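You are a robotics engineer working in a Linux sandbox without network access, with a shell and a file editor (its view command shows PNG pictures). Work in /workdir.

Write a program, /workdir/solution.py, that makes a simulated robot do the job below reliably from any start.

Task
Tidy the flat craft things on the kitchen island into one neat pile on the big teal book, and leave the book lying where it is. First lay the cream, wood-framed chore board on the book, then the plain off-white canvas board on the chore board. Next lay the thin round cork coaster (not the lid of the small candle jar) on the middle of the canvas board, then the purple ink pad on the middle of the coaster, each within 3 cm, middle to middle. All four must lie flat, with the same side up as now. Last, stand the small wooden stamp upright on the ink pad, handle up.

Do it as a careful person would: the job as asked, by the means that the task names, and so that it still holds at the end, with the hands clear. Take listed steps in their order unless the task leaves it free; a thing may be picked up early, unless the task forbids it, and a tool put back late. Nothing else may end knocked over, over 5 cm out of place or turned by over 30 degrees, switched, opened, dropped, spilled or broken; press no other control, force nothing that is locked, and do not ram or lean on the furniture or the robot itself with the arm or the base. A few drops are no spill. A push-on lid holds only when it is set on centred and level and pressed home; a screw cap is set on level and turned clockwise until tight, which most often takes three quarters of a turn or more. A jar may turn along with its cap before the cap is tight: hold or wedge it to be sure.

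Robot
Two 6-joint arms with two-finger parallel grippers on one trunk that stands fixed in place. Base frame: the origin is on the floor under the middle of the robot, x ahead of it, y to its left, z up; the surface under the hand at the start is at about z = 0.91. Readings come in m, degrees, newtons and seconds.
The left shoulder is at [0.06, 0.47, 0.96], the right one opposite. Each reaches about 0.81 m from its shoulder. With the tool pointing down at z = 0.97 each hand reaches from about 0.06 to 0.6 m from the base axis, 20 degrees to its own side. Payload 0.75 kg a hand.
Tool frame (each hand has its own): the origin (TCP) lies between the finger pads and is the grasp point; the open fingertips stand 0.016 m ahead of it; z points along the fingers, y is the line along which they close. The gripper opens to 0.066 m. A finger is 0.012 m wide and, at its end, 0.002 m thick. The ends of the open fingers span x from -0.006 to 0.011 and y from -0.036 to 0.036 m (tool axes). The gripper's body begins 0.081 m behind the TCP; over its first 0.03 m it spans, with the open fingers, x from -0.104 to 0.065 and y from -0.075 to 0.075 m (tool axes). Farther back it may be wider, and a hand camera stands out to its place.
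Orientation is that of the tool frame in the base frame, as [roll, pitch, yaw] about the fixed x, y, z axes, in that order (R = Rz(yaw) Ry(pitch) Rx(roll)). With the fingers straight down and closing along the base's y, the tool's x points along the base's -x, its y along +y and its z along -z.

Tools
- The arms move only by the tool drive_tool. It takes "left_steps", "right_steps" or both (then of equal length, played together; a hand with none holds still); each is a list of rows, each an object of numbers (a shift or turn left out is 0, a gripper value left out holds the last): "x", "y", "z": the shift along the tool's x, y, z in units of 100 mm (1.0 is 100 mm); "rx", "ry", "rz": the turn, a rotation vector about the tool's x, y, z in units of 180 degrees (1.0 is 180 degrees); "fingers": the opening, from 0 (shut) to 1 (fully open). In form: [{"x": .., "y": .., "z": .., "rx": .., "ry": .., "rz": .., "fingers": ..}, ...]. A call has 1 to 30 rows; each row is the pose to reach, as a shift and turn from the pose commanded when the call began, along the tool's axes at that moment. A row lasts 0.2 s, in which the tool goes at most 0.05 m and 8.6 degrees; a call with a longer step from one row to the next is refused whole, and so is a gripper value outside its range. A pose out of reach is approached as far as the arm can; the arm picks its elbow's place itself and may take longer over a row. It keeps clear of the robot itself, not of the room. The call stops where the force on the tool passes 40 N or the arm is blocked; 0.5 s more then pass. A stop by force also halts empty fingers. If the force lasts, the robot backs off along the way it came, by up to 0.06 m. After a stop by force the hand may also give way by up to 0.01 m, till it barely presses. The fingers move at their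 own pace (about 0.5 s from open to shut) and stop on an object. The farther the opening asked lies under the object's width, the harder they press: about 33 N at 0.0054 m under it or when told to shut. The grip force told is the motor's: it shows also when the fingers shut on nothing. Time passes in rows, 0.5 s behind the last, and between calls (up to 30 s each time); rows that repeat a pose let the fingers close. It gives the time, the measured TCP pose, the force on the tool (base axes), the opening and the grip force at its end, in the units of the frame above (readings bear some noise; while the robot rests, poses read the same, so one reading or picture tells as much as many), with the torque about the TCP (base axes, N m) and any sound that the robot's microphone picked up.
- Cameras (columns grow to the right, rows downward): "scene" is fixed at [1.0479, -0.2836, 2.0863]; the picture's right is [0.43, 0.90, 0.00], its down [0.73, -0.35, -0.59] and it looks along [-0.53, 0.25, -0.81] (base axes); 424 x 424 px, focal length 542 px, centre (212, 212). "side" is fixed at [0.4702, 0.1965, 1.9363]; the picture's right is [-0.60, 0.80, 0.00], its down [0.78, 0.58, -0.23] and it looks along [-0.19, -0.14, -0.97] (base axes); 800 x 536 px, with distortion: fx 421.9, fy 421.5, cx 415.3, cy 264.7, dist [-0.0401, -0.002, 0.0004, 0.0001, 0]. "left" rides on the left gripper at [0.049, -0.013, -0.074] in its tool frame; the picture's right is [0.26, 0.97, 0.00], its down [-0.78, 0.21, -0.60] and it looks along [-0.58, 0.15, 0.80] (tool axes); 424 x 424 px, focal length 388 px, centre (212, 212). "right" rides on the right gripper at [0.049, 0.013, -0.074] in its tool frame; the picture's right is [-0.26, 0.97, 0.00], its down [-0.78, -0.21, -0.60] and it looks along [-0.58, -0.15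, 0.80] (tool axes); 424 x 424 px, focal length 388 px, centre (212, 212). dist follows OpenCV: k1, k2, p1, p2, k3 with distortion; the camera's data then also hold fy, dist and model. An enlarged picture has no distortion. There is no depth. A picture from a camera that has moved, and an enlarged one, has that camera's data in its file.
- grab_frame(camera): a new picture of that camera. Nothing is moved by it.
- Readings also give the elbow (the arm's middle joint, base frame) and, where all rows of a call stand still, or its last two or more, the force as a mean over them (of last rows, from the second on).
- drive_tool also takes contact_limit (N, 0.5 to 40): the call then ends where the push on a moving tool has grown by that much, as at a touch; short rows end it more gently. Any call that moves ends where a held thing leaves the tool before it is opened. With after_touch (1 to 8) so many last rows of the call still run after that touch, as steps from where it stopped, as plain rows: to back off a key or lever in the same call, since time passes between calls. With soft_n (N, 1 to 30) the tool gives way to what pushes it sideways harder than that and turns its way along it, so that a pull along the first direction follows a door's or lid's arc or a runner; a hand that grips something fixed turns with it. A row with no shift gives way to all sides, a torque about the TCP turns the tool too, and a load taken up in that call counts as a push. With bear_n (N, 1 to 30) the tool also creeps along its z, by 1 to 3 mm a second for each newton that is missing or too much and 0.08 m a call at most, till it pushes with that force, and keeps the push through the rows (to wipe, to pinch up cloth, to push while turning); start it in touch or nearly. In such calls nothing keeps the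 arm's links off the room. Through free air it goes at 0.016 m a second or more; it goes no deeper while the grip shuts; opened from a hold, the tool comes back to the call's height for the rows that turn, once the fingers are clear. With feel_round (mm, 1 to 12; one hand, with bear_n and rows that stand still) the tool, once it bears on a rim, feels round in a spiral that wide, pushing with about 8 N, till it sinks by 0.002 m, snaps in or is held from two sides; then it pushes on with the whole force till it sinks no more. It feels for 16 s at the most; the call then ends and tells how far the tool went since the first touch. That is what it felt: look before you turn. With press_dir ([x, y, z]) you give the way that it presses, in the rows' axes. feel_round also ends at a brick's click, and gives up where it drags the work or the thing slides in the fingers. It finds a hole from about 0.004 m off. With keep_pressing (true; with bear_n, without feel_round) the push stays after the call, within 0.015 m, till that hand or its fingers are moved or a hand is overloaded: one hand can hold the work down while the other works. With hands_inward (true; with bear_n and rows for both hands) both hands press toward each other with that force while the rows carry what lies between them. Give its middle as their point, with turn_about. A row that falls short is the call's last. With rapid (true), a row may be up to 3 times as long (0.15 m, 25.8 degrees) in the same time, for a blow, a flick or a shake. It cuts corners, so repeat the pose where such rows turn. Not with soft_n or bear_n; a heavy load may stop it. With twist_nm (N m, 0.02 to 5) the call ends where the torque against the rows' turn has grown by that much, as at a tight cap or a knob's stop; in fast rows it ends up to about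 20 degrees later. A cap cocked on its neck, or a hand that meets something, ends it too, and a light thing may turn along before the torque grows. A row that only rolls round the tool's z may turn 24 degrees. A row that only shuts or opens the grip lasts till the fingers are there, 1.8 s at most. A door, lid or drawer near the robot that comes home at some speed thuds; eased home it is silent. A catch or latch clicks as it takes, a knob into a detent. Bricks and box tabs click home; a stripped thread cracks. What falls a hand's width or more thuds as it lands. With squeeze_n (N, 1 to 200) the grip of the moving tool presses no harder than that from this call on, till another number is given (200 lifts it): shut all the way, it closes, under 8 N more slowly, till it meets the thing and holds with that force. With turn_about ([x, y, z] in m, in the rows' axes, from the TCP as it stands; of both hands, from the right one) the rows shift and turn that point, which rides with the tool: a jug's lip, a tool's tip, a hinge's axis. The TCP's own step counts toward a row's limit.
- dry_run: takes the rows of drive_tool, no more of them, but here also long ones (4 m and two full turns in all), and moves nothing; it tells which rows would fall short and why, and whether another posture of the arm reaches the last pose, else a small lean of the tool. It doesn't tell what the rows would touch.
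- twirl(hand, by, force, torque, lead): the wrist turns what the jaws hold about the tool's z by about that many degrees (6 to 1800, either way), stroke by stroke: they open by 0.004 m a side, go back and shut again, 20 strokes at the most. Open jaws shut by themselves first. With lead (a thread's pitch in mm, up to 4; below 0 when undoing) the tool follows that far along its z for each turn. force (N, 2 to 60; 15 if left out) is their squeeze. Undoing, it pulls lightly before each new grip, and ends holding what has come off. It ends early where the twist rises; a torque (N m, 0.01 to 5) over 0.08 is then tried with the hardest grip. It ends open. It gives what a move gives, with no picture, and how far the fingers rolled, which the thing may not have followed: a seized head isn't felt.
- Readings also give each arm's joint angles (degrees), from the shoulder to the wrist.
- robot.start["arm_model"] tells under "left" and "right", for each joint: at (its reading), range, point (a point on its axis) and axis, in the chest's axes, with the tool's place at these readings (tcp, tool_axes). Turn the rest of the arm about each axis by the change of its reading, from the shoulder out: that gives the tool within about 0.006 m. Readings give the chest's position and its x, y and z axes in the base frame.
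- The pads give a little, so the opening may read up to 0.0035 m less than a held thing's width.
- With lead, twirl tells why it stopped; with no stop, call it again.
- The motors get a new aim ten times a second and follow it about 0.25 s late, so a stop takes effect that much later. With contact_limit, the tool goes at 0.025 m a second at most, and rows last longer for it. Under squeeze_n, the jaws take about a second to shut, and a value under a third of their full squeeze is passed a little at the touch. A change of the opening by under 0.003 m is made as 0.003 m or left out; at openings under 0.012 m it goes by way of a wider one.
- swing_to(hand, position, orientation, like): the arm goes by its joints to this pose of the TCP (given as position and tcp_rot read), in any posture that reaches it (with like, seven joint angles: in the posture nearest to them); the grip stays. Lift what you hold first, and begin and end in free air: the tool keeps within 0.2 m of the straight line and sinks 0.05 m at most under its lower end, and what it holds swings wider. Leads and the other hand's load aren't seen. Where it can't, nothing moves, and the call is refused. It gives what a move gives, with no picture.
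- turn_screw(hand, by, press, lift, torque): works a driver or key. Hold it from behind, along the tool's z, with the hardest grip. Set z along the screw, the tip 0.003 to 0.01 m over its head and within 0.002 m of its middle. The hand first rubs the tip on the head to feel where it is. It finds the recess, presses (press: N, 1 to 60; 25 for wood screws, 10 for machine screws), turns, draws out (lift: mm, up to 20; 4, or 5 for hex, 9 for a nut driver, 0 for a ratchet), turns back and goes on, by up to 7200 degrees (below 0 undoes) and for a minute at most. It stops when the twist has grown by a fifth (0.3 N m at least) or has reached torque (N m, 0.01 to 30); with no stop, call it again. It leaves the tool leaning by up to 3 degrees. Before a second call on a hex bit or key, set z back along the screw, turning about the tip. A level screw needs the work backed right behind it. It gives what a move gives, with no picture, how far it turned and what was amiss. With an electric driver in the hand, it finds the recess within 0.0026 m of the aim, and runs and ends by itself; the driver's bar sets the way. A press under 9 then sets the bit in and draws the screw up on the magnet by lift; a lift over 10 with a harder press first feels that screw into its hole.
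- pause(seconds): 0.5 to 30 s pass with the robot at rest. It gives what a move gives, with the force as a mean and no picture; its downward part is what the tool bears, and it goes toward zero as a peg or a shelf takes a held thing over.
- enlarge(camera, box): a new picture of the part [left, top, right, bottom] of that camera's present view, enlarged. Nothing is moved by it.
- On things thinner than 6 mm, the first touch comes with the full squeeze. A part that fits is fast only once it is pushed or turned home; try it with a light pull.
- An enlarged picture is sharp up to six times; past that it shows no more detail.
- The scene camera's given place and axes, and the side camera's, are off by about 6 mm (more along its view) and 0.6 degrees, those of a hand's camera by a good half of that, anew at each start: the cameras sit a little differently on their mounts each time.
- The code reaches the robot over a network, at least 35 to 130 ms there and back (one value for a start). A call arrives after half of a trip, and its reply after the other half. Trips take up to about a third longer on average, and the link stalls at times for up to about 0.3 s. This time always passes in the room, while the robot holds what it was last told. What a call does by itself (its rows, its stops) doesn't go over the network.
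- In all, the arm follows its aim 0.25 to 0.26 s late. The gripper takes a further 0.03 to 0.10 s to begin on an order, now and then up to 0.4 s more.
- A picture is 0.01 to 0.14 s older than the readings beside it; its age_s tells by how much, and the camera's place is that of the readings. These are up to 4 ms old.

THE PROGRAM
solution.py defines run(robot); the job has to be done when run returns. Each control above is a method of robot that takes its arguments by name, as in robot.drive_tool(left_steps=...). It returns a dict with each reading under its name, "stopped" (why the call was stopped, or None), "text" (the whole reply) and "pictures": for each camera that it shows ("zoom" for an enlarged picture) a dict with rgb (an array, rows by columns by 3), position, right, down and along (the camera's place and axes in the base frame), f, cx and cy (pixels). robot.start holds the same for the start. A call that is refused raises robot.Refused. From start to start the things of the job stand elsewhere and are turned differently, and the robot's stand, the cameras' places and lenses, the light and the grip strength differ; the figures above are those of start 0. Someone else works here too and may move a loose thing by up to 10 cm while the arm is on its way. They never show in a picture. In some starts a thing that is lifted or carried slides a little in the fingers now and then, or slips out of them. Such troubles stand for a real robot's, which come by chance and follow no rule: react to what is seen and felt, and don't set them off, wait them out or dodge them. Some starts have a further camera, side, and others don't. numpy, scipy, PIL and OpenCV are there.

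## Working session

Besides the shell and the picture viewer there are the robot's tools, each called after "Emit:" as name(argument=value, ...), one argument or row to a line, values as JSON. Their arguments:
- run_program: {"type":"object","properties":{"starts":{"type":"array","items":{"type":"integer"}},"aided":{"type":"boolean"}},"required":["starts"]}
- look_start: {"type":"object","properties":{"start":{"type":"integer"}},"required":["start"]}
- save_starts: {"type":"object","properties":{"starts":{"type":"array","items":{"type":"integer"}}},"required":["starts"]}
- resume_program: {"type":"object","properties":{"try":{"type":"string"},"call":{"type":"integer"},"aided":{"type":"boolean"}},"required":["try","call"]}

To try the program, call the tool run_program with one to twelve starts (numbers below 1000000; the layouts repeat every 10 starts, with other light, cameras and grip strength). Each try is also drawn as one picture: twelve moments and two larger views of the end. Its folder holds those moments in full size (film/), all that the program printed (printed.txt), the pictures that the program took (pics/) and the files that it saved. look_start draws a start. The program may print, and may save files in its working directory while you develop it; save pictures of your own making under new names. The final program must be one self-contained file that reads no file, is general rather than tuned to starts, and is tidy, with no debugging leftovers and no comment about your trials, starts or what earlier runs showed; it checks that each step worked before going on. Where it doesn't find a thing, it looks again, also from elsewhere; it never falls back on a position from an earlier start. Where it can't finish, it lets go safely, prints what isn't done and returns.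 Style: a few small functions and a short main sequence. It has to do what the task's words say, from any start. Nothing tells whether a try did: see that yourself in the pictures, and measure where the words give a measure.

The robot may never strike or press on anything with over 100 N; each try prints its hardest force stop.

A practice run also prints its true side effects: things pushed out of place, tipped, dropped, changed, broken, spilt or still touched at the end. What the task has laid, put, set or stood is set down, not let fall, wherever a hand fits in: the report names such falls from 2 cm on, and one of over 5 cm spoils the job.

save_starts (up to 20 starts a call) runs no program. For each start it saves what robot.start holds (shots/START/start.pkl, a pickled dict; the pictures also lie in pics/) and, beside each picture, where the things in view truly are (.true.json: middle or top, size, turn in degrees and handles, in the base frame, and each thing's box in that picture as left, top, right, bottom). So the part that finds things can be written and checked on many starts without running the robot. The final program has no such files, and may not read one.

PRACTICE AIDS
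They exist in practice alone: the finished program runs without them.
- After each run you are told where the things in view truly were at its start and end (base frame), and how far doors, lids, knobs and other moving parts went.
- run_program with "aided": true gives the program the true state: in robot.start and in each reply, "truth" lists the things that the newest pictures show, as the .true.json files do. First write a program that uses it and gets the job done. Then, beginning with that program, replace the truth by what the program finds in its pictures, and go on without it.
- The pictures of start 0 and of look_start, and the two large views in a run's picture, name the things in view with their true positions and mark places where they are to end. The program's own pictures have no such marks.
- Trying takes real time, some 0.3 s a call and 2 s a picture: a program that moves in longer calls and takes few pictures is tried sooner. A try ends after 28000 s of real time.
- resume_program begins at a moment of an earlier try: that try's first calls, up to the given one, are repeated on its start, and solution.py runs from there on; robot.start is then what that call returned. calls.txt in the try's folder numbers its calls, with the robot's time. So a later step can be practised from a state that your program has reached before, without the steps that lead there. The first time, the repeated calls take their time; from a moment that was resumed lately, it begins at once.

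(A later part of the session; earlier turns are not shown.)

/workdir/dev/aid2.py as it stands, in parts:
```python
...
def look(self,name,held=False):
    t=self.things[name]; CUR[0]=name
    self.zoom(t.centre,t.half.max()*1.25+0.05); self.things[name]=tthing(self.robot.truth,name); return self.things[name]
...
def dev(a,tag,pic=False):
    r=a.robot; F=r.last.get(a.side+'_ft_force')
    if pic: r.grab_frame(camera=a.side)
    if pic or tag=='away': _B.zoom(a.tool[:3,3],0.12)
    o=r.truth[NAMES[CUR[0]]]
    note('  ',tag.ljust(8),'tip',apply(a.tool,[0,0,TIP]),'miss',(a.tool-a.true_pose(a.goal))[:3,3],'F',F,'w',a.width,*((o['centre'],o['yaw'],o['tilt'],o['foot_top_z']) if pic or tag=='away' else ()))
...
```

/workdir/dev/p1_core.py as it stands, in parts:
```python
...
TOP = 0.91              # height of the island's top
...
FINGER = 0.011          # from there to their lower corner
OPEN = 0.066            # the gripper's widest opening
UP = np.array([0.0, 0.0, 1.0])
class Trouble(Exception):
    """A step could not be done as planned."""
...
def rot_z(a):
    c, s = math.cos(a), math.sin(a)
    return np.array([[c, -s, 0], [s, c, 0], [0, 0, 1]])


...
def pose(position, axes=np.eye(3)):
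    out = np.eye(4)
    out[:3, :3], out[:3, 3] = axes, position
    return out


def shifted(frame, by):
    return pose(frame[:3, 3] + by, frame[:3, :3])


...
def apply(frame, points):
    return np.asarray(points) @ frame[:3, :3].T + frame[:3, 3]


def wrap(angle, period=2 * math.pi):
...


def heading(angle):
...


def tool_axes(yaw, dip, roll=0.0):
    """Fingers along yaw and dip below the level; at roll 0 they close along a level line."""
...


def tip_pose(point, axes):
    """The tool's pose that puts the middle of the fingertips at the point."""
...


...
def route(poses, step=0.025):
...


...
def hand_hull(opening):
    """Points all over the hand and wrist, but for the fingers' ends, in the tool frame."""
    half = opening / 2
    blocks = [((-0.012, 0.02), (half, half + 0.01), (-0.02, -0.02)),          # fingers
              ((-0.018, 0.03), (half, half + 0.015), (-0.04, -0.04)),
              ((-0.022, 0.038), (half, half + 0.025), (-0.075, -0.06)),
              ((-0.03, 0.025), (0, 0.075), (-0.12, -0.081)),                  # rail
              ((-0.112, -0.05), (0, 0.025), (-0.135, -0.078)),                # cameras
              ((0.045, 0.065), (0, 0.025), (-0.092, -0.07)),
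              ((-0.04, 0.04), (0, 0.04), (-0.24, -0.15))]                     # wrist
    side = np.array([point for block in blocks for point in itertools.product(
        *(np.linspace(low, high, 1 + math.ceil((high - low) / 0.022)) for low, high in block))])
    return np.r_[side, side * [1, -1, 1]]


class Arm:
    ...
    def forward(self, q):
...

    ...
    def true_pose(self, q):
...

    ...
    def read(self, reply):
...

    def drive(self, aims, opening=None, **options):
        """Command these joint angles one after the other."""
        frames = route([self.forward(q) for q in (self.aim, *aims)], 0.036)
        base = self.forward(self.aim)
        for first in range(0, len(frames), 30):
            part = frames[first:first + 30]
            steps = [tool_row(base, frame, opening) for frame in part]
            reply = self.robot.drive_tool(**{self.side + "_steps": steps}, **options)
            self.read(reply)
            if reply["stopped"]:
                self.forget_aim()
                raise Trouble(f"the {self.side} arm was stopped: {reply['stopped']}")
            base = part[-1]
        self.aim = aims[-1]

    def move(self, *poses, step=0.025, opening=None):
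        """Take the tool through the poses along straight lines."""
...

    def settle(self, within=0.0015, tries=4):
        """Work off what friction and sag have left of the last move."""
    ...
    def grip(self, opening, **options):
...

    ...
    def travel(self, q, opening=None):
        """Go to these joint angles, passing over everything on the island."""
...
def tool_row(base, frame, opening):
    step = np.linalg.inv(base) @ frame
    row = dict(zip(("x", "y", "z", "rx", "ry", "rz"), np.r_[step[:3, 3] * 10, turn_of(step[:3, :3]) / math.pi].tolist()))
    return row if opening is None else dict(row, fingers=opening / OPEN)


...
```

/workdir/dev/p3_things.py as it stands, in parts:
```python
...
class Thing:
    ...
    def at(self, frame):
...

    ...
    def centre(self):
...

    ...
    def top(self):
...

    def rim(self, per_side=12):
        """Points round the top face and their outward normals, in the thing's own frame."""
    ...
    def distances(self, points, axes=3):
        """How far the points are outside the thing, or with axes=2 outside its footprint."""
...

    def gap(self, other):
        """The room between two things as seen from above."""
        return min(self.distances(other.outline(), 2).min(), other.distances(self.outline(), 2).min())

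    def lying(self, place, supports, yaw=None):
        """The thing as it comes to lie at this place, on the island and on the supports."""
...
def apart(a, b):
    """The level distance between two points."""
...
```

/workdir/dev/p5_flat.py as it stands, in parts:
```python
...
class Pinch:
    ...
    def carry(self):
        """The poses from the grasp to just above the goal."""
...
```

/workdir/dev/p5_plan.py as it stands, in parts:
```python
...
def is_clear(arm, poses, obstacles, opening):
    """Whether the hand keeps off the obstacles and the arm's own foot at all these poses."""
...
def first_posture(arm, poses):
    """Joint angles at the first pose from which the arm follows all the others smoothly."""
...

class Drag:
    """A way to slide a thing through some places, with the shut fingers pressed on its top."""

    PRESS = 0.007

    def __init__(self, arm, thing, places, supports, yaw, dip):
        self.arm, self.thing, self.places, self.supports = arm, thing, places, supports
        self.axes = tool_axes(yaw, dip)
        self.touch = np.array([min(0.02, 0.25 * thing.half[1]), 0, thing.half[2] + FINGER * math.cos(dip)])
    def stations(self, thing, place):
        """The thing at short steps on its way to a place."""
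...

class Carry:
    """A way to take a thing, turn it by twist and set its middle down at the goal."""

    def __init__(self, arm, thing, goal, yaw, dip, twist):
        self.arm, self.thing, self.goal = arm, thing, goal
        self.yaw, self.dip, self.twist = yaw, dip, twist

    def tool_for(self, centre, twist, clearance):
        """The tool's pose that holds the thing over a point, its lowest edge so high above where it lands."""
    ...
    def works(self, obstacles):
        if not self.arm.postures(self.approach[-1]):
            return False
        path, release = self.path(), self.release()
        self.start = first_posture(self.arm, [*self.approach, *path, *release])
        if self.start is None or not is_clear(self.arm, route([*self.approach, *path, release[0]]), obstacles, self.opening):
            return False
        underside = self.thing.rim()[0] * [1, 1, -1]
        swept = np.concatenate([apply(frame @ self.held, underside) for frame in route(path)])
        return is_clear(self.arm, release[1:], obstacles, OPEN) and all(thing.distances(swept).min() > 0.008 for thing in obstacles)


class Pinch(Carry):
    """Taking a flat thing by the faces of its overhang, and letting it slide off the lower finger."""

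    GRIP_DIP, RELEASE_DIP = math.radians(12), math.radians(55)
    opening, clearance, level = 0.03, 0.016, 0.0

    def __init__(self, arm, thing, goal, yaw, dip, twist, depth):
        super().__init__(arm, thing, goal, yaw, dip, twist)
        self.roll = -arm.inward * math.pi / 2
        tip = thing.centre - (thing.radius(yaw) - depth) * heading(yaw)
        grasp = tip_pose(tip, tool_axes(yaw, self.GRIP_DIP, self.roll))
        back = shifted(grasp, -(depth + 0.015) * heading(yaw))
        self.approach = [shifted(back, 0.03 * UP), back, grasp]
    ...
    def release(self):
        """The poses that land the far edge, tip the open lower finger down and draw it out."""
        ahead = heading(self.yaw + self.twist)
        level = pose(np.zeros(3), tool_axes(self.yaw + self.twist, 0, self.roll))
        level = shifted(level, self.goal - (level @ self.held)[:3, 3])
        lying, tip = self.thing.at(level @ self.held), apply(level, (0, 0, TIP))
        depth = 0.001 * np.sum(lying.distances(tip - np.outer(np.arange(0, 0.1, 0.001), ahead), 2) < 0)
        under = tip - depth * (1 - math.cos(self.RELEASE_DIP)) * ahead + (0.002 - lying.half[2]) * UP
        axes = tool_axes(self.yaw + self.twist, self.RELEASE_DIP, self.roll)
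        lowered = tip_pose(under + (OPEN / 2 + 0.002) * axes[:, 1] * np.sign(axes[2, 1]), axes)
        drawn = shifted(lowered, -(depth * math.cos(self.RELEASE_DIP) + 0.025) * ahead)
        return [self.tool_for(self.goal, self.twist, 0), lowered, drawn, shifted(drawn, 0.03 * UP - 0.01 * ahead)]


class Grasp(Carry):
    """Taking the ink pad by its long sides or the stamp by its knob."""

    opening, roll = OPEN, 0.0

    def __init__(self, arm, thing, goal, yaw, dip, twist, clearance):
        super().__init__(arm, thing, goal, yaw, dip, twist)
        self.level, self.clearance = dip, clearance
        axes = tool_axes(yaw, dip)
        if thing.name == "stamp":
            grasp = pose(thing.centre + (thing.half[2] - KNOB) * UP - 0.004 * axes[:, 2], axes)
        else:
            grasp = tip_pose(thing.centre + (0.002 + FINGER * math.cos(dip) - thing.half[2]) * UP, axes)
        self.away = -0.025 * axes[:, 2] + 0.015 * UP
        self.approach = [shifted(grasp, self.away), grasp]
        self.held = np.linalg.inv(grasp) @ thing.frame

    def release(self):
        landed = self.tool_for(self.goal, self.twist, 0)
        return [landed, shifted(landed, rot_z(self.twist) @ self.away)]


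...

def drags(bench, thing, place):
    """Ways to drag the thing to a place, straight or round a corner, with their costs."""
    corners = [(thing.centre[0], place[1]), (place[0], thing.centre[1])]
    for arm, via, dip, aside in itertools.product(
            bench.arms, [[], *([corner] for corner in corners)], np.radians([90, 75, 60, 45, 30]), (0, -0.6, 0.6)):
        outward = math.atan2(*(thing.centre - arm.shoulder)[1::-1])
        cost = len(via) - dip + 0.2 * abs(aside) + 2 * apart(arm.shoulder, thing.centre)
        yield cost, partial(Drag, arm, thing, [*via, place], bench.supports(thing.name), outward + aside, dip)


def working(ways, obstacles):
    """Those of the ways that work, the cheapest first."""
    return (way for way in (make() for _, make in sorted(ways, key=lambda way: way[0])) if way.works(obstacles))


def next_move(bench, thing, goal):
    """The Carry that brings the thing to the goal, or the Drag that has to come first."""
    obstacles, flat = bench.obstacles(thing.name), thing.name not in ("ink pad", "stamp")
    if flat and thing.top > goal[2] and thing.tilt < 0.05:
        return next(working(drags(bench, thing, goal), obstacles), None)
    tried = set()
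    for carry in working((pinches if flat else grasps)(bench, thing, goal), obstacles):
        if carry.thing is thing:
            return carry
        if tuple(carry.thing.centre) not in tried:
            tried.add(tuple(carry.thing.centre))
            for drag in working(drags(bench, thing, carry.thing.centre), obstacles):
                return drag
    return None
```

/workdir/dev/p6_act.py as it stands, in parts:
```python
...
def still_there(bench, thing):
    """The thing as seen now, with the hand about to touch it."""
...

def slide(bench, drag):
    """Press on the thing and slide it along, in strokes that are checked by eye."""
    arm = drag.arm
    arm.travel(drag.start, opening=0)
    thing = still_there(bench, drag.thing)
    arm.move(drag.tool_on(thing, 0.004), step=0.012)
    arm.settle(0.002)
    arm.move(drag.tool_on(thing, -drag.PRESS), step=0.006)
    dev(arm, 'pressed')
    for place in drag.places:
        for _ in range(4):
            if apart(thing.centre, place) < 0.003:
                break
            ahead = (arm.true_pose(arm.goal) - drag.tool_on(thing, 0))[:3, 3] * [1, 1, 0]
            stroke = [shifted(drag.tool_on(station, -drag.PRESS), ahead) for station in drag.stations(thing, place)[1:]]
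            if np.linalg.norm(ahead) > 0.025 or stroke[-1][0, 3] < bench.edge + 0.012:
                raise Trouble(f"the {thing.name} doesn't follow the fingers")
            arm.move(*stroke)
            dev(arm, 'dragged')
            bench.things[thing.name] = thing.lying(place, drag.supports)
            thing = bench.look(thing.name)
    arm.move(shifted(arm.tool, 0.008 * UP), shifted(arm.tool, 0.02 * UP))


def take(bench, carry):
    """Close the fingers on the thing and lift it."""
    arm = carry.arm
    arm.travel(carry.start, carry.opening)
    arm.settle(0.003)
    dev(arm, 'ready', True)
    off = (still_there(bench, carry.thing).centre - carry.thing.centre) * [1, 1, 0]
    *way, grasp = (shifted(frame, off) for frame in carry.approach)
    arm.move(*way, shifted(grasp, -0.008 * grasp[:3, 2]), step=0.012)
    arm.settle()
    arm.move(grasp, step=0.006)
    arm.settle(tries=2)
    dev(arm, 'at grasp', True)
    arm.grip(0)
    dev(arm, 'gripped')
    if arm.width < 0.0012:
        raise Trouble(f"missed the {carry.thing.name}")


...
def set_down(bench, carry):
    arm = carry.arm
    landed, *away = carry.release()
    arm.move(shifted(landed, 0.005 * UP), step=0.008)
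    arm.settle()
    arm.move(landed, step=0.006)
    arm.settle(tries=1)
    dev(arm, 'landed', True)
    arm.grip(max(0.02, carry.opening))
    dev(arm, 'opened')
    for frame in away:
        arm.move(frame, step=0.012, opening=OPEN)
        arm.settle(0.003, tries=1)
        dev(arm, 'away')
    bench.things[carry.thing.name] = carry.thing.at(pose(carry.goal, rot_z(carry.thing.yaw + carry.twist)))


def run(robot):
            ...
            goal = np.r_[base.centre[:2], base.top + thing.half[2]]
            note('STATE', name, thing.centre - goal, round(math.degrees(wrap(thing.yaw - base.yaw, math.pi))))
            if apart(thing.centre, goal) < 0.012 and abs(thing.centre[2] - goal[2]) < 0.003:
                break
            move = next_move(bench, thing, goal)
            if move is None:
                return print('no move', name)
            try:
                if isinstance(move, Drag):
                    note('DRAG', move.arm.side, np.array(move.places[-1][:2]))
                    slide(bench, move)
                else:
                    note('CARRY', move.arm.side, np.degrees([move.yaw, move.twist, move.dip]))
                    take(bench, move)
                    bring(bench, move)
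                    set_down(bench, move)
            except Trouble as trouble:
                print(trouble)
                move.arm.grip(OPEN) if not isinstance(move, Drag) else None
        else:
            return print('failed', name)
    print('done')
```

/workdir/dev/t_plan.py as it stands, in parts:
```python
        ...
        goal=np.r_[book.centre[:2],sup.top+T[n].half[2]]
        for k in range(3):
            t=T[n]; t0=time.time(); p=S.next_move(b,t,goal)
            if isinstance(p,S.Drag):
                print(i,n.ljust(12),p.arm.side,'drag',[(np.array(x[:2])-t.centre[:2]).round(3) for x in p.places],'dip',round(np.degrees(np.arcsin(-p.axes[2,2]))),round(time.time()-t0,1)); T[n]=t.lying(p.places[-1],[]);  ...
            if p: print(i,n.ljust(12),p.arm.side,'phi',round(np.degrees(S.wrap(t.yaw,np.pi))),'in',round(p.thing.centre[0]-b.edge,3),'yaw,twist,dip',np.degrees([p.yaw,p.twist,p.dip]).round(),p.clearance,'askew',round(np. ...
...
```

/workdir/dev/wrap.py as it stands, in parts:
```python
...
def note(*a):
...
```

View /workdir/runs/006_start3/film.png

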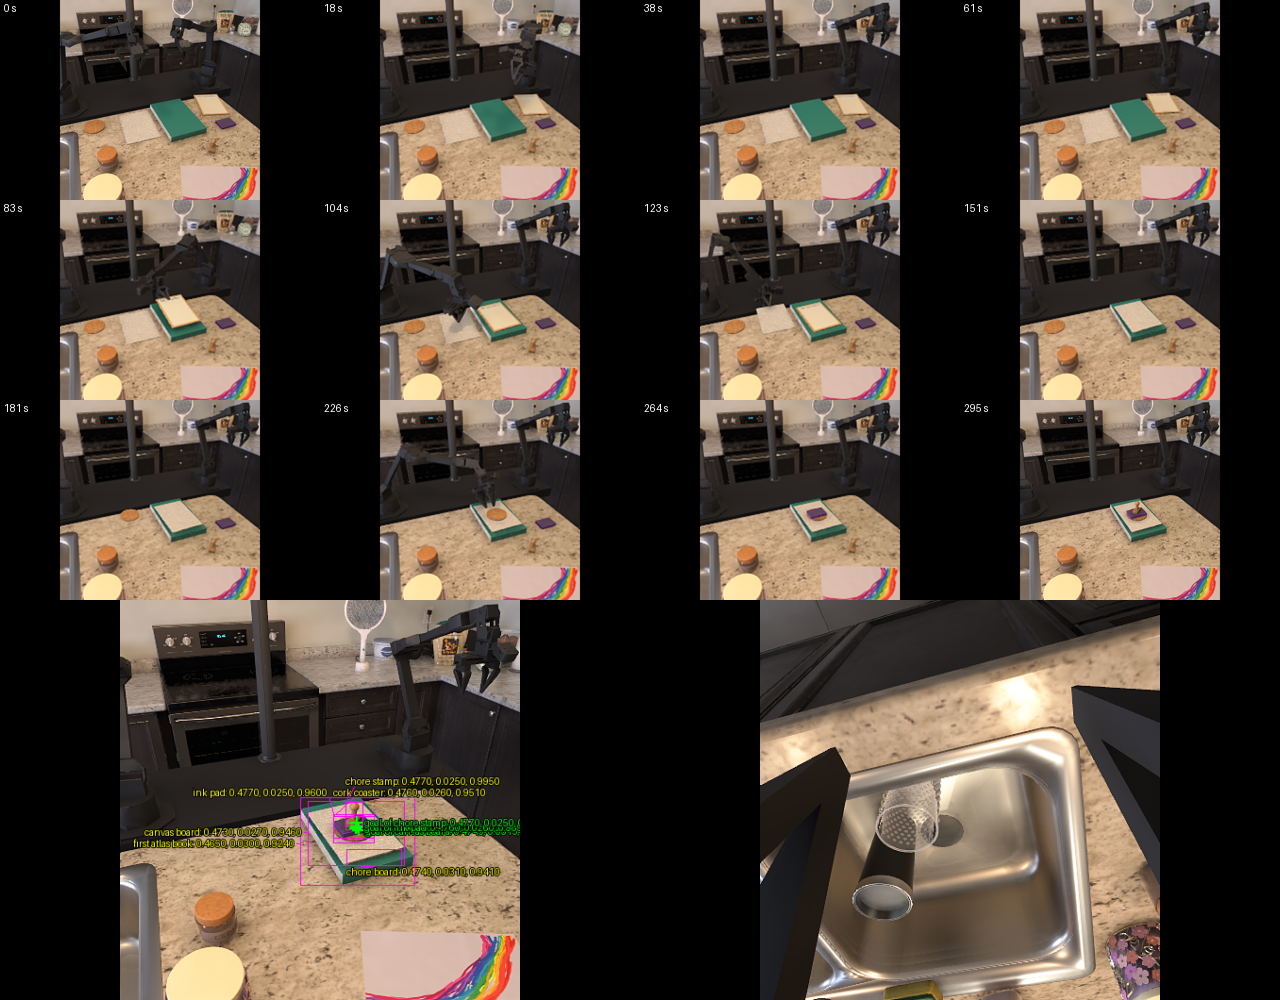

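```bash
cd /workdir && python3 - <<'E'
s=open('dev/p1_core.py').read()
s=s.replace("""    blocks = [((-0.012, 0.02), (half, half + 0.01), (-0.02, -0.02)),          # fingers
              ((-0.018, 0.03), (half, half + 0.015), (-0.04, -0.04)),
              ((-0.022, 0.038), (half, half + 0.025), (-0.075, -0.06)),
""","""    blocks = [((-0.012, 0.02), (half, half + 0.016), (-0.02, -0.02)),         # fingers
              ((-0.018, 0.03), (half, half + 0.024), (-0.04, -0.04)),
              ((-0.022, 0.038), (half, half + 0.034), (-0.075, -0.06)),
""")
s=s.replace('''        """Command these joint angles one after the other."""
        frames = route([self.forward(q) for q in (self.aim, *aims)], 0.036)
        base = self.forward(self.aim)
        for first in range(0, len(frames), 30):
            part = frames[first:first + 30]
            steps = [tool_row(base, frame, opening) for frame in part]
''','''        """Command these joint angles one after the other; opening is one width, or a first and a last."""
        frames = route([self.forward(q) for q in (self.aim, *aims)], 0.036)
        openings = np.linspace(*opening, len(frames)) if np.ndim(opening) else [opening] * len(frames)
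        base = self.forward(self.aim)
        for first in range(0, len(frames), 30):
            part = frames[first:first + 30]
            steps = [tool_row(base, frame, width) for frame, width in zip(part, openings[first:])]
''')
s=s.replace("fingers=opening / OPEN)","fingers=float(opening / OPEN))")
open('dev/p1_core.py','w').write(s)

s=open('dev/p3_things.py').read()
s=s.replace('''    def gap(self, other):''','''    def run(self, point, direction):
        """How far it is from a point in the footprint to the rim, going in this direction."""
        return 0.001 * np.sum(self.distances(point + np.outer(np.arange(0, 0.3, 0.001), direction), 2) < 0)

    def gap(self, other):''')
open('dev/p3_things.py','w').write(s)

s=open('dev/p5_plan.py').read()
a=s.index('class Drag:'); b=s.index('class Carry:')
s=s[:a]+'''def stations(thing, place, supports):
    """The thing at short steps on its straight way to a place."""
    count = 1 + math.ceil(apart(thing.centre, place) / 0.012)
    return [thing.lying(point, supports) for point in np.linspace(thing.centre[:2], place[:2], count)]


def has_room(thing, places, obstacles):
    """Whether the thing can slide through the places without coming any too near the others."""
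    legs = zip([thing.centre, *places], places)
    way = [thing.at(pose([*point, thing.centre[2]], rot_z(thing.yaw))) for a, b in legs for point in np.linspace(a[:2], b[:2], 20)]
    for other in obstacles:
        if other.top > thing.centre[2]:
            gaps = [each.gap(other) for each in way]
            if min(gaps) < min(0.012, gaps[0] - 0.002):
                return False
    return True


class Slide:
    """A way to slide a thing straight to a place."""

    def __init__(self, arm, thing, place, supports):
        self.arm, self.thing, self.place, self.supports = arm, thing, place, supports
        self.forward = heading(math.atan2(place[1] - thing.centre[1], place[0] - thing.centre[0]))

    def tool_on(self, thing, shift=0):
        return tip_pose(thing.centre + self.touch + shift, self.axes)

    def works(self, obstacles):
        way = stations(self.thing, self.place, self.supports)
        poses = [self.tool_on(self.thing, self.off + 0.02 * UP), *map(self.tool_on, way), self.tool_on(way[-1], self.off + 0.02 * UP)]
        self.start = first_posture(self.arm, poses)
        return self.start is not None and is_clear(self.arm, poses, obstacles, self.opening)


class Push(Slide):
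    """Two fingertips against the thing's rim, one on each side of its line of travel."""

    def __init__(self, arm, thing, place, supports, flip, dip):
        super().__init__(arm, thing, place, supports)
        aside = 0.02 * np.cross(UP, self.forward)
        a, b = (side - thing.run(thing.centre + side, -self.forward) * self.forward for side in (aside, -aside))
        inward = np.cross(a - b, UP) / np.linalg.norm(a - b)
        self.axes = tool_axes(math.atan2(inward[1], inward[0]) + flip, dip)
        self.opening, self.off = min(OPEN, np.linalg.norm(a - b)), 0.004 * UP - 0.012 * self.forward
        # The tips brush the island, but keep just clear of a layer of the pile.
        height = -0.001 if thing.centre[2] - thing.half[2] < TOP + 0.01 else 0.002
        self.touch = (a + b) / 2 - 0.008 * inward + (height + FINGER * math.cos(dip) - thing.half[2]) * UP


class Drag(Slide):
    """The shut fingers pressed on the thing's top."""

    opening, off = 0.0, 0.011 * UP

    def __init__(self, arm, thing, place, supports, yaw, dip):
        super().__init__(arm, thing, place, supports)
        self.axes = tool_axes(yaw, dip)
        self.touch = np.array([0.3 * thing.half[1], 0, thing.half[2] + FINGER * math.cos(dip) - 0.007])


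'''+s[b:]
s=s.replace('''        if self.start is None or not is_clear(self.arm, route([*self.approach, *path, release[0]]), obstacles, self.opening):
            return False
        underside = self.thing.rim()[0] * [1, 1, -1]
        swept = np.concatenate([apply(frame @ self.held, underside) for frame in route(path)])
        return is_clear(self.arm, release[1:], obstacles, OPEN) and all(thing.distances(swept).min() > 0.008 for thing in obstacles)
''','''        stages = (self.approach, self.opening), ([self.approach[-1], *path, release[0]], self.loose), (release[1:], OPEN)
        if self.start is None or not all(is_clear(self.arm, [poses[0], *route(poses)], obstacles, width) for poses, width in stages):
            return False
        underside = self.thing.rim()[0] * [1, 1, -1]
        swept = np.concatenate([apply(frame @ self.held, underside) for frame in route(path)])
        return all(thing.distances(swept).min() > 0.008 for thing in obstacles)
''')
s=s.replace("opening, clearance, level = 0.03, 0.016, 0.0","opening, loose, clearance, level = 0.03, 0.013, 0.016, 0.0")
s=s.replace("opening, roll = OPEN, 0.0","opening, loose, roll = OPEN, OPEN, 0.0")
s=s.replace("depth = 0.001 * np.sum(lying.distances(tip - np.outer(np.arange(0, 0.1, 0.001), ahead), 2) < 0)","depth = lying.run(tip, -ahead)")
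a=s.index('def drags('); b=s.index('def working')
s=s[:a]+'''def slides(bench, thing, place):
    """Ways to slide the thing to a place, or to a corner on the way there, with their costs."""
    supports, obstacles = bench.supports(thing.name), bench.obstacles(thing.name)
    routes = [[place], [(thing.centre[0], place[1]), place], [(place[0], thing.centre[1]), place]]
    routes = [places for places in routes if apart(places[0], thing.centre) > 0.004 and has_room(thing, places, obstacles)]
    for arm, places, dip in itertools.product(bench.arms, routes, np.radians([90, 75, 60, 45, 30])):
        outward = math.atan2(*(thing.centre - arm.shoulder)[1::-1])
        cost = len(places) - dip + 2 * apart(arm.shoulder, thing.centre)
        for flip in (math.pi, 0) if thing.tilt < 0.05 else ():
            yield cost, partial(Push, arm, thing, places[0], supports, flip, dip)
        for aside in (0, -0.6, 0.6):
            yield cost + (2 if thing.round else 0.7), partial(Drag, arm, thing, places[0], supports, outward + aside, dip)


'''+s[b:]
s=s.replace("drags(bench","slides(bench").replace("""            for drag in working(slides(bench, thing, carry.thing.centre), obstacles):
                return drag""","""            for slide in working(slides(bench, thing, carry.thing.centre), obstacles):
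                return slide""").replace("or the Drag that has","or the Slide that has")
open('dev/p5_plan.py','w').write(s)

s=open('dev/p6_act.py').read()
a=s.index('def slide('); b=s.index('def take(')
s=s[:a]+'''def shove(bench, slide):
    """Set the fingers to the thing and slide it along, in strokes that are checked by eye."""
    arm = slide.arm
    arm.travel(slide.start, slide.opening)
    thing = still_there(bench, slide.thing)
    arm.move(slide.tool_on(thing, slide.off), step=0.012)
    arm.settle(0.002)
    arm.move(slide.tool_on(thing, slide.off * [1, 1, 0]), slide.tool_on(thing), step=0.006)
    dev(arm, 'pressed')
    for _ in range(4):
        if (slide.place[:2] - thing.centre[:2]) @ slide.forward[:2] < 0.002:
            break
        lead = (arm.true_pose(arm.goal) - slide.tool_on(thing))[:3, 3] * [1, 1, 0]
        stroke = [slide.tool_on(station, lead) for station in stations(thing, slide.place, slide.supports)[1:]]
        if np.linalg.norm(lead) > max(0.025, 0.6 * thing.half[1]) or stroke[-1][0, 3] < bench.edge + 0.012:
            raise Trouble(f"the {thing.name} doesn't follow the fingers")
        arm.move(*stroke)
        dev(arm, 'slid')
        bench.things[thing.name] = thing.lying(slide.place, slide.supports)
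        thing = bench.look(thing.name)
        note('      now', thing.centre, round(math.degrees(thing.yaw)))
    arm.move(shifted(arm.tool, slide.off / 2), shifted(arm.tool, slide.off / 2 + 0.02 * UP), step=0.012)


'''+s[b:]
s=s.replace('''    arm.grip(0)
    dev(arm, 'gripped')
''','''    miss = (np.linalg.inv(grasp) @ arm.tool)[:3, 3]
    carry.held = shifted(carry.held, -miss * [1, 0, 1])
    arm.grip(0)
    dev(arm, 'gripped')
''')
s=s.replace('''    arm.grip(max(0.02, carry.opening))
    dev(arm, 'opened')
    for frame in away:
        arm.move(frame, step=0.012, opening=OPEN)
''','''    arm.grip(carry.loose)
    dev(arm, 'opened')
    for frame in away:
        arm.move(frame, step=0.012, opening=(min(OPEN, arm.width + 0.005), OPEN))
''')
s=s.replace("""                if isinstance(move, Drag):
                    note('DRAG', move.arm.side, np.array(move.places[-1][:2]))
                    slide(bench, move)""","""                if isinstance(move, Slide):
                    note(type(move).__name__, move.arm.side, np.array(move.place[:2]), move.opening, move.axes[:, 2])
                    shove(bench, move)""").replace("if not isinstance(move, Drag)","if not isinstance(move, Slide)")
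open('dev/p6_act.py','w').write(s)
s=open('dev/t_plan.py').read()
s=s.replace("S.Drag","S.Slide").replace("'drag',[(np.array(x[:2])-t.centre[:2]).round(3) for x in p.places]","type(p).__name__,(np.array(p.place[:2])-t.centre[:2]).round(3),round(p.opening,3)").replace("p.places[-1]","p.place").replace("range(3)","range(4)")
open('dev/t_plan.py','w').write(s)
E
cat > build.sh <<'E'
cat dev/p1_core.py dev/p2_calib.py dev/p3_things.py dev/p4_bench0.py dev/p5_plan.py dev/p6_act.py dev/aid.py dev/aid2.py dev/wrap.py > solution.py
E
sh build.sh; python3 dev/t_plan.py | cut -c1-130
```

```text
0 chore board  left Push [-0.021  0.008] 0.042 dip 90 0.1
0 chore board  left phi -2 in 0.063 yaw,twist,dip [10.  3.  8.] 0.016 askew 0 [103.  11. 137. -64.  91.  61.] 0.0
0 canvas board right Push [-0.057  0.003] 0.041 dip 90 0.1
0 canvas board right phi -18 in 0.073 yaw,twist,dip [ 0. 19.  8.] 0.016 askew 0 [101.  20. 121. -74.  87.  52.] 0.0
0 coaster      right Push [-0.043  0.244] 0.04 dip 90 0.4
0 coaster      right phi -85 in 0.021 yaw,twist,dip [ 0. 15. 26.] 0.016 askew -71 [ 98.  27. 108. -76.  87.  46.] 0.3
0 ink pad      left phi 5 in 0.364 yaw,twist,dip [ 5. -4. 65.] 0.016 askew 0 [ 22.  30.  68. -13.  60.  31.] 0.1
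0 stamp        left phi 40 in 0.369 yaw,twist,dip [-32.   0.  50.] 0.016 askew 39 [32. 35. 59.  0. 46.  0.] 0.1
1 chore board  left Push [-0.072 -0.006] 0.049 dip 90 0.2
1 chore board  left phi 45 in 0.053 yaw,twist,dip [ 20. -44.  14.] 0.016 askew 0 [101.  19. 124. -58.  98.  58.] 0.1
1 canvas board right Push [-0.056  0.02 ] 0.043 dip 90 0.1
1 canvas board right phi 1 in 0.068 yaw,twist,dip [0. 0. 8.] 0.016 askew 0 [101.  17. 126. -74.  87.  54.] 0.0
1 coaster      right Push [-0.169  0.233] 0.04 dip 90 0.3
1 coaster      right phi -31 in 0.021 yaw,twist,dip [ 0.  0. 26.] 0.016 askew -32 [ 99.  20. 120. -76.  86.  51.] 0.2
1 ink pad      left Drag [-0.198  0.   ] 0.0 dip 60 3.0
1 ink pad      left phi 18 in 0.18 yaw,twist,dip [ 18. -17.  65.] 0.016 askew 0 [ 40.   5. 105. -25.  58.  69.] 0.1
1 stamp        left phi 69 in 0.318 yaw,twist,dip [-29.   0.  65.] 0.016 askew 68 [29. 28. 65.  0. 62.  0.] 0.0
2 chore board  left Push [-0.073  0.004] 0.04 dip 90 0.2
2 chore board  left phi -87 in 0.031 yaw,twist,dip [ 30. -92.  14.] 0.016 askew 0 [  96.   18.  124.  126. -101. -120.] 0.1
2 canvas board right Push [-0.014 -0.002] 0.041 dip 90 0.1
2 canvas board right phi -4 in 0.068 yaw,twist,dip [0. 5. 8.] 0.016 askew 0 [100.  23. 116. -75.  87.  50.] 0.0
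2 coaster      right Push [-0.103  0.228] 0.04 dip 90 0.3
2 coaster      right phi 79 in 0.021 yaw,twist,dip [ 0. 15. 26.] 0.016 askew -87 [ 98.  27. 108. -76.  87.  46.] 0.3
2 ink pad      left phi -87 in 0.353 yaw,twist,dip [273.  -2.  60.] 0.04 askew -90 [  5.  43.  46.  30.  86. -83.] 0.3
2 stamp        left phi 14 in 0.349 yaw,twist,dip [-26.   0.  65.] 0.016 askew 13 [26. 33. 58.  0. 65.  0.] 0.0
3 chore board  left Push [-0.03  -0.033] 0.045 dip 90 0.1
3 chore board  left phi -16 in 0.067 yaw,twist,dip [ 0. 17. 14.] 0.016 askew 0 [ 93.   7. 144. -81.  81.  61.] 0.0
3 canvas board right Push [-0.068 -0.001] 0.04 dip 75 0.1
3 canvas board right phi -2 in 0.068 yaw,twist,dip [0. 3. 8.] 0.016 askew 0 [ 92.  16. 128. -81.  82.  54.] 0.0
3 coaster      right Push [-0.051  0.22 ] 0.04 dip 90 0.4
3 coaster      right phi 45 in 0.021 yaw,twist,dip [ 0. 15. 26.] 0.016 askew 59 [ 91.  20. 121. -82.  81.  51.] 0.3
3 ink pad      left phi -89 in 0.269 yaw,twist,dip [271.   0.  65.] 0.016 askew -90 [ 15.  39.  52.  24.  82. -76.] 0.2
3 stamp        left phi -38 in 0.384 yaw,twist,dip [-47. -15.  25.] 0.016 askew -54 [ 26.  44.  58.  54.  23. -60.] 0.2
4 chore board  left Push [-0.028 -0.007] 0.052 dip 90 0.2
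4 chore board  left phi 65 in 0.05 yaw,twist,dip [ 40. -64.  14.] 0.016 askew 0 [ 91.  24. 113. -50. 106.  58.] 0.1
4 canvas board right Push [-0.082  0.006] 0.044 dip 90 0.2
4 canvas board right phi 22 in 0.03 yaw,twist,dip [ 30. -21.   8.] 0.016 askew 0 [109.  -1. 156. -95.  75.  65.] 0.0
4 coaster      right Push [-0.09   0.239] 0.04 dip 90 0.4
4 coaster      right phi -77 in 0.021 yaw,twist,dip [ 0. 15. 26.] 0.016 askew -63 [ 98.  27. 108. -76.  87.  46.] 0.3
4 ink pad      left phi 33 in 0.364 yaw,twist,dip [ 33. -22.  70.] 0.016 askew 10 [ 25.  42.  46. -17.  82.  58.] 0.2
4 stamp        left phi 67 in 0.268 yaw,twist,dip [-22.   0.  65.] 0.016 askew 66 [22. 11. 92.  0. 53.  0.] 0.0
5 chore board  left Push [-0.034 -0.014] 0.051 dip 90 0.3
5 chore board  left phi 73 in 0.057 yaw,twist,dip [ 40. -72.  14.] 0.016 askew 0 [ 91.  26. 111. -50. 107.  57.] 0.1
5 canvas board right Push [-0.073  0.019] 0.04 dip 90 0.1
5 canvas board right phi -6 in 0.069 yaw,twist,dip [0. 7. 8.] 0.016 askew 0 [100.  22. 117. -75.  87.  50.] 0.0
5 coaster      right Push [-0.032  0.223] 0.04 dip 90 0.4
5 coaster      right phi -3 in 0.021 yaw,twist,dip [ 0. 15. 26.] 0.016 askew 11 [ 98.  27. 108. -76.  87.  46.] 0.3
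5 ink pad      left phi -13 in 0.277 yaw,twist,dip [-13.  14.  65.] 0.016 askew 0 [19. 11. 97. -4. 47.  8.] 0.1
5 stamp        left phi -83 in 0.382 yaw,twist,dip [-26.   0.  55.] 0.016 askew -84 [26. 34. 59.  0. 52.  0.] 0.1
6 chore board  left Push [-0.075 -0.033] 0.054 dip 90 0.1
6 chore board  left phi -19 in 0.044 yaw,twist,dip [30. 20. 14.] 0.016 askew 0 [ 96.  14. 132. -53.  99.  63.] 0.1
6 canvas board right Push [-0.045  0.018] 0.043 dip 90 0.1
6 canvas board right phi 1 in 0.067 yaw,twist,dip [20.  0.  8.] 0.016 askew 0 [ 99.  15. 130. -92.  74.  54.] 0.0
6 coaster      right Push [-0.171  0.248] 0.04 dip 90 0.6
6 coaster      left phi -84 in 0.021 yaw,twist,dip [ 0.  0. 26.] 0.016 askew -85 [ 96.  41.  81. -77.  89.  33.] 0.5
6 ink pad      left phi 18 in 0.355 yaw,twist,dip [ 18. -17.  65.] 0.016 askew 0 [ 17.  25.  75. -16.  59.  40.] 0.2
6 stamp        left phi 19 in 0.338 yaw,twist,dip [-29.   0.  65.] 0.016 askew 18 [29. 34. 54.  0. 66.  0.] 0.0
7 chore board  left Push [-0.047 -0.016] 0.042 dip 90 0.2
7 chore board  left phi 38 in 0.061 yaw,twist,dip [ 10. -37.  14.] 0.016 askew 0 [ 96.   5. 147. -70.  87.  63.] 0.1
7 canvas board right Push [-0.039  0.004] 0.04 dip 75 0.1
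7 canvas board right phi -12 in 0.07 yaw,twist,dip [ 0. 13.  8.] 0.016 askew 0 [ 92.  21. 120. -81.  82.  51.] 0.0
7 coaster      right Push [-0.092  0.228] 0.04 dip 90 0.4
7 coaster      right phi -82 in 0.021 yaw,twist,dip [ 0. 30. 26.] 0.016 askew -53 [ 90.  26. 109. -81.  82.  45.] 0.3
7 ink pad      left phi -50 in 0.301 yaw,twist,dip [310. -39.  65.] 0.016 askew -90 [ 12.  29.  69.  17.  63. -43.] 0.1
7 stamp        left phi -40 in 0.395 yaw,twist,dip [-17.   0.  50.] 0.016 askew -41 [17. 37. 56.  0. 47.  0.] 0.1
8 chore board  left Push [-0.111  0.005] 0.045 dip 90 0.2
8 chore board  left phi 61 in 0.047 yaw,twist,dip [ 40. -60.  14.] 0.016 askew 0 [ 91.  24. 114. -50. 106.  58.] 0.1
8 canvas board right Push [-0.045  0.008] 0.04 dip 90 0.1
8 canvas board right phi 0 in 0.067 yaw,twist,dip [10.  1.  8.] 0.016 askew 0 [101.  17. 128. -82.  81.  54.] 0.0
8 coaster      right Push [-0.138  0.236] 0.04 dip 90 0.4
8 coaster      right phi 84 in 0.021 yaw,twist,dip [ 0. 15. 26.] 0.016 askew -82 [ 98.  27. 108. -76.  87.  46.] 0.3
8 ink pad      left phi -38 in 0.359 yaw,twist,dip [-38.  39.  65.] 0.04 askew 0 [  9.  27.  73.  14.  59. -34.] 0.5
8 stamp        left phi -84 in 0.315 yaw,twist,dip [-24.   0.  65.] 0.016 askew -85 [24. 22. 75.  0. 58.  0.] 0.0
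9 chore board  left Push [-0.077 -0.033] 0.048 dip 90 0.1
9 chore board  left phi -16 in 0.067 yaw,twist,dip [ 0. 17. 14.] 0.016 askew 0 [105.   8. 143. -71.  87.  62.] 0.0
9 canvas board right Push [-0.093  0.01 ] 0.04 dip 90 0.1
9 canvas board right phi -90 in 0.037 yaw,twist,dip [ 0. 91. 14.] 0.016 askew 0 [ 102.   14.  132.  107.  -87. -123.] 0.1
9 coaster      right Push [-0.167  0.233] 0.04 dip 90 0.3
9 coaster      right phi 84 in 0.021 yaw,twist,dip [ 0.  0. 26.] 0.016 askew 83 [ 99.  20. 120. -76.  86.  51.] 0.3
9 ink pad      left phi 26 in 0.402 yaw,twist,dip [ 26. -25.  50.] 0.016 askew 0 [ 33.  43.  50. -36.  68.  67.] 0.2
9 stamp        left phi 41 in 0.364 yaw,twist,dip [-32.   0.  50.] 0.016 askew 40 [32. 35. 60.  0. 45.  0.] 0.1
```

Emit:
run_program(
  starts=[10,11,12,14,15,16,17,18],
  aided=true,
)

```text
start 10: the program ran to its end; ended at 289 s after 303 calls; force stops 0; side effects: none; picture: runs/007_start10/film.png
truly, at the start (base frame, m): chore board middle [0.344, 0.251, 0.913], turned 88.0 degrees; first atlas book middle [0.415, 0.08, 0.924], turned -179.0 degrees; canvas board middle [0.39, -0.131, 0.912], turned 162.0 degrees; cork coaster middle [0.324, -0.317, 0.913], turned -85.0 degrees; ink pad middle [0.624, 0.292, 0.916], turned 5.0 degrees; chore stamp middle [0.629, 0.12, 0.939], turned -140.0 degrees; cork candle lid middle [0.58, -0.265, 0.968], turned 90.0 degrees; cedar candle middle [0.58, -0.265, 0.935], turned 115.0 degrees; hobnail glass middle [0.45, -0.59, 0.804], turned 90.0 degrees
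truly, at the end (base frame, m): chore board middle [0.418, 0.072, 0.941], turned 93.0 degrees; first atlas book middle [0.415, 0.08, 0.924], turned 75.0 degrees; canvas board middle [0.395, 0.068, 0.946], turned 179.0 degrees; cork coaster middle [0.403, 0.066, 0.951], turned -67.0 degrees; ink pad middle [0.401, 0.063, 0.96], turned -1.0 degrees; chore stamp middle [0.4, 0.064, 0.995], turned -140.0 degrees; hobnail glass middle [0.45, -0.59, 0.804], turned 90.0 degrees
truly, parts that move: gadget drawer slides from 0 (shut) to 420 (open) mm: 0 at the start, 0 to 0 on the way, 0 at the end; thermometer power key slides from 0 (shut) to 2 (open) mm: -0 at the start, -0 to -0 on the way, -0 at the end
the chore board has moved
done

start 11: the program ran to its end; ended at 266 s after 283 calls; force stops 0; side effects: none; picture: runs/007_start11/film.png
truly, at the start (base frame, m): chore board middle [0.385, 0.262, 0.913], turned 135.0 degrees; first atlas book middle [0.415, 0.03, 0.924], turned -179.0 degrees; canvas board middle [0.384, -0.171, 0.912], turned -179.0 degrees; cork coaster middle [0.45, -0.356, 0.913], turned -31.0 degrees; ink pad middle [0.638, 0.266, 0.916], turned 18.0 degrees; chore stamp middle [0.578, 0.188, 0.939], turned 69.0 degrees; cork candle lid middle [0.58, -0.315, 0.968], turned 90.0 degrees; cedar candle middle [0.58, -0.315, 0.935], turned 115.0 degrees
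truly, at the end (base frame, m): chore board middle [0.414, 0.033, 0.941], turned 88.0 degrees; first atlas book middle [0.415, 0.03, 0.924], turned -58.0 degrees; canvas board middle [0.392, 0.034, 0.946], turned -179.0 degrees; cork coaster middle [0.403, 0.037, 0.951], turned -36.0 degrees; ink pad middle [0.403, 0.039, 0.96], turned 1.0 degrees; chore stamp middle [0.405, 0.043, 0.995], turned 68.0 degrees; cork candle lid middle [0.58, -0.315, 0.968], turned 90.0 degrees; cedar candle middle [0.58, -0.315, 0.935], turned 115.0 degrees
truly, parts that move: gadget drawer slides from 0 (shut) to 420 (open) mm: 0 at the start, 0 to 0 on the way, 0 at the end
done

start 12: the program ran to its end; ended at 171 s after 150 calls; force stops 0; side effects: none; picture: runs/007_start12/film.png
truly, at the start (base frame, m): chore board middle [0.364, 0.285, 0.913], turned 3.0 degrees; first atlas book middle [0.415, 0.08, 0.924], turned -179.0 degrees; canvas board middle [0.342, -0.104, 0.912], turned -4.0 degrees; cork coaster middle [0.384, -0.301, 0.913], turned 79.0 degrees; ink pad middle [0.613, 0.3, 0.916], turned 93.0 degrees; chore stamp middle [0.609, 0.207, 0.939], turned 14.0 degrees; cork candle lid middle [0.58, -0.265, 0.968], turned 90.0 degrees; cedar candle middle [0.58, -0.265, 0.935], turned 115.0 degrees
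truly, at the end (base frame, m): chore board middle [0.415, 0.084, 0.945], turned -88.0 degrees; first atlas book middle [0.415, 0.082, 0.924], turned -168.0 degrees; canvas board middle [0.441, 0.08, 0.94], turned -7.0 degrees; cork coaster middle [0.385, -0.308, 0.913], turned 78.0 degrees; ink pad middle [0.613, 0.3, 0.916], turned 93.0 degrees; chore stamp middle [0.609, 0.207, 0.939], turned 14.0 degrees; hobnail glass middle [0.45, -0.59, 0.804], turned 90.0 degrees
truly, parts that move: gadget drawer slides from 0 (shut) to 420 (open) mm: 0 at the start, 0 to 0 on the way, 0 at the end
no move chore board

start 14: the program ran to its end; ended at 231 s after 241 calls; force stops 0; side effects: none; picture: runs/007_start14/film.png
truly, at the start (base frame, m): chore board middle [0.338, 0.313, 0.913], turned 155.0 degrees; first atlas book middle [0.415, 0.08, 0.924], turned -179.0 degrees; canvas board middle [0.372, -0.139, 0.912], turned -158.0 degrees; cork coaster middle [0.371, -0.312, 0.913], turned -77.0 degrees; ink pad middle [0.624, 0.288, 0.916], turned 33.0 degrees; chore stamp middle [0.528, 0.281, 0.939], turned 67.0 degrees; cork candle lid middle [0.58, -0.265, 0.968], turned 90.0 degrees; cedar candle middle [0.58, -0.265, 0.935], turned 115.0 degrees
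truly, at the end (base frame, m): chore board middle [0.421, 0.08, 0.941], turned 90.0 degrees; first atlas book middle [0.415, 0.08, 0.924], turned 136.0 degrees; canvas board middle [0.429, 0.07, 0.946], turned 180.0 degrees; cork coaster middle [0.371, -0.312, 0.913], turned -77.0 degrees; ink pad middle [0.624, 0.288, 0.916], turned 33.0 degrees; chore stamp middle [0.528, 0.281, 0.939], turned 67.0 degrees; cork candle lid middle [0.58, -0.265, 0.968], turned 90.0 degrees; cedar candle middle [0.58, -0.265, 0.935], turned 115.0 degrees; rainbow painting middle [0.824, 0.064, 0.91], its own corners [[0.87, -0.106, 0.91], [0.977, 0.152, 0.91], [0.778, 0.234, 0.91], [0.671, -0.024, 0.911]], 100% lying open; flower candle lid middle [0.745, -0.295, 1.007], turned 90.0 degrees; flower candle middle [0.745, -0.295, 0.957], turned 90.0 degrees
truly, parts that move: gadget drawer slides from 0 (shut) to 420 (open) mm: 0 at the start, 0 to 0 on the way, 0 at the end
failed canvas board

start 15: the program ran to its end; ended at 302 s after 307 calls; force stops 0; side effects: none; picture: runs/007_start15/film.png
truly, at the start (base frame, m): chore board middle [0.351, 0.315, 0.913], turned 163.0 degrees; first atlas book middle [0.415, 0.08, 0.924], turned -179.0 degrees; canvas board middle [0.402, -0.129, 0.912], turned -6.0 degrees; cork coaster middle [0.313, -0.296, 0.913], turned -3.0 degrees; ink pad middle [0.537, 0.316, 0.916], turned -13.0 degrees; chore stamp middle [0.642, 0.184, 0.939], turned 97.0 degrees; cork candle lid middle [0.58, -0.265, 0.968], turned 90.0 degrees; cedar candle middle [0.58, -0.265, 0.935], turned 115.0 degrees
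truly, at the end (base frame, m): chore board middle [0.402, 0.08, 0.941], turned 91.0 degrees; first atlas book middle [0.415, 0.08, 0.924], turned 11.0 degrees; canvas board middle [0.372, 0.075, 0.946], turned -1.0 degrees; cork coaster middle [0.382, 0.077, 0.951], turned 5.0 degrees; ink pad middle [0.38, 0.077, 0.96], turned 0.0 degrees; chore stamp middle [0.379, 0.078, 0.995], turned 97.0 degrees; hobnail glass middle [0.45, -0.59, 0.804], turned 90.0 degrees
truly, parts that move: gadget drawer slides from 0 (shut) to 420 (open) mm: 0 at the start, 0 to 0 on the way, 0 at the end
done

start 16: the program ran to its end; ended at 255 s after 283 calls; force stops 0; side effects: none; picture: runs/007_start16/film.png
truly, at the start (base frame, m): chore board middle [0.379, 0.367, 0.913], turned 71.0 degrees; first atlas book middle [0.415, 0.13, 0.924], turned -179.0 degrees; canvas board middle [0.372, -0.069, 0.912], turned -179.0 degrees; cork coaster middle [0.452, -0.271, 0.915], turned -84.0 degrees; ink pad middle [0.615, 0.365, 0.916], turned 18.0 degrees; chore stamp middle [0.598, 0.171, 0.939], turned 19.0 degrees; hobnail glass middle [0.45, -0.54, 0.804], turned 90.0 degrees; cork candle lid middle [0.58, -0.215, 0.968], turned 90.0 degrees; cedar candle middle [0.58, -0.215, 0.935], turned 115.0 degrees
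truly, at the end (base frame, m): chore board middle [0.42, 0.128, 0.941], turned 86.0 degrees; first atlas book middle [0.415, 0.13, 0.924], turned 156.0 degrees; canvas board middle [0.43, 0.127, 0.946], turned -179.0 degrees; cork coaster middle [0.437, 0.128, 0.951], turned -89.0 degrees; ink pad middle [0.438, 0.127, 0.96], turned 1.0 degrees; chore stamp middle [0.443, 0.125, 0.995], turned 16.0 degrees; hobnail glass middle [0.45, -0.54, 0.804], turned 90.0 degrees
truly, parts that move: gadget drawer slides from 0 (shut) to 420 (open) mm: 0 at the start, 0 to 0 on the way, 0 at the end; dish soap flip cap turns from 0 (shut) to 180 (open) degrees: 176 at the start, 176 to 176 on the way, 176 at the end; thermometer power key slides from 0 (shut) to 2 (open) mm: -0 at the start, -0 to -0 on the way, -0 at the end
done

start 17: the program ran to its end; ended at 311 s after 309 calls; force stops 0; side effects: none; picture: runs/007_start17/film.png
truly, at the start (base frame, m): chore board middle [0.418, 0.318, 0.913], turned 128.0 degrees; first atlas book middle [0.465, 0.08, 0.924], turned -179.0 degrees; canvas board middle [0.419, -0.124, 0.912], turned 168.0 degrees; cork coaster middle [0.423, -0.301, 0.913], turned 98.0 degrees; ink pad middle [0.611, 0.287, 0.916], turned 130.0 degrees; chore stamp middle [0.705, 0.272, 0.939], turned 140.0 degrees; cork candle lid middle [0.63, -0.265, 0.968], turned 90.0 degrees; gadget drawer middle [0.548, 0.021, 0.768], slid to 0.0 (shut 0.0, open 0.42); cedar candle middle [0.63, -0.265, 0.935], turned 115.0 degrees
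truly, at the end (base frame, m): chore board middle [0.461, 0.079, 0.941], turned 88.0 degrees; first atlas book middle [0.465, 0.08, 0.924], turned 87.0 degrees; canvas board middle [0.459, 0.069, 0.946], turned -177.0 degrees; cork coaster middle [0.467, 0.073, 0.951], turned 172.0 degrees; ink pad middle [0.471, 0.076, 0.96], turned 91.0 degrees; chore stamp middle [0.474, 0.077, 0.995], turned 140.0 degrees
truly, parts that move: gadget drawer slides from 0 (shut) to 420 (open) mm: 0 at the start, 0 to 0 on the way, 0 at the end; thermometer power key slides from 0 (shut) to 2 (open) mm: -0 at the start, -0 to -0 on the way, -0 at the end
done

start 18: the program ran to its end; ended at 297 s after 293 calls; force stops 0; side effects: ink pad tipped; ink pad on the floor; picture: runs/007_start18/film.png
truly, at the start (base frame, m): chore board middle [0.418, 0.302, 0.913], turned -29.0 degrees; first atlas book middle [0.415, 0.08, 0.924], turned -179.0 degrees; canvas board middle [0.372, -0.107, 0.912], turned 180.0 degrees; cork coaster middle [0.419, -0.309, 0.913], turned 84.0 degrees; ink pad middle [0.619, 0.329, 0.916], turned -38.0 degrees; chore stamp middle [0.575, 0.242, 0.939], turned 96.0 degrees; cork candle lid middle [0.58, -0.265, 0.968], turned 90.0 degrees; cedar candle middle [0.58, -0.265, 0.935], turned 115.0 degrees
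truly, at the end (base frame, m): 
truly, parts that move: gadget drawer slides from 0 (shut) to 420 (open) mm: 0 at the start, 0 to 0 on the way, 0 at the end; thermometer power key slides from 0 (shut) to 2 (open) mm: -0 at the start, -0 to -0 on the way, -0 at the end
the chore board doesn't follow the fingers
missed the ink pad
missed the ink pad
missed the ink pad
missed the ink pad
no move ink pad
```

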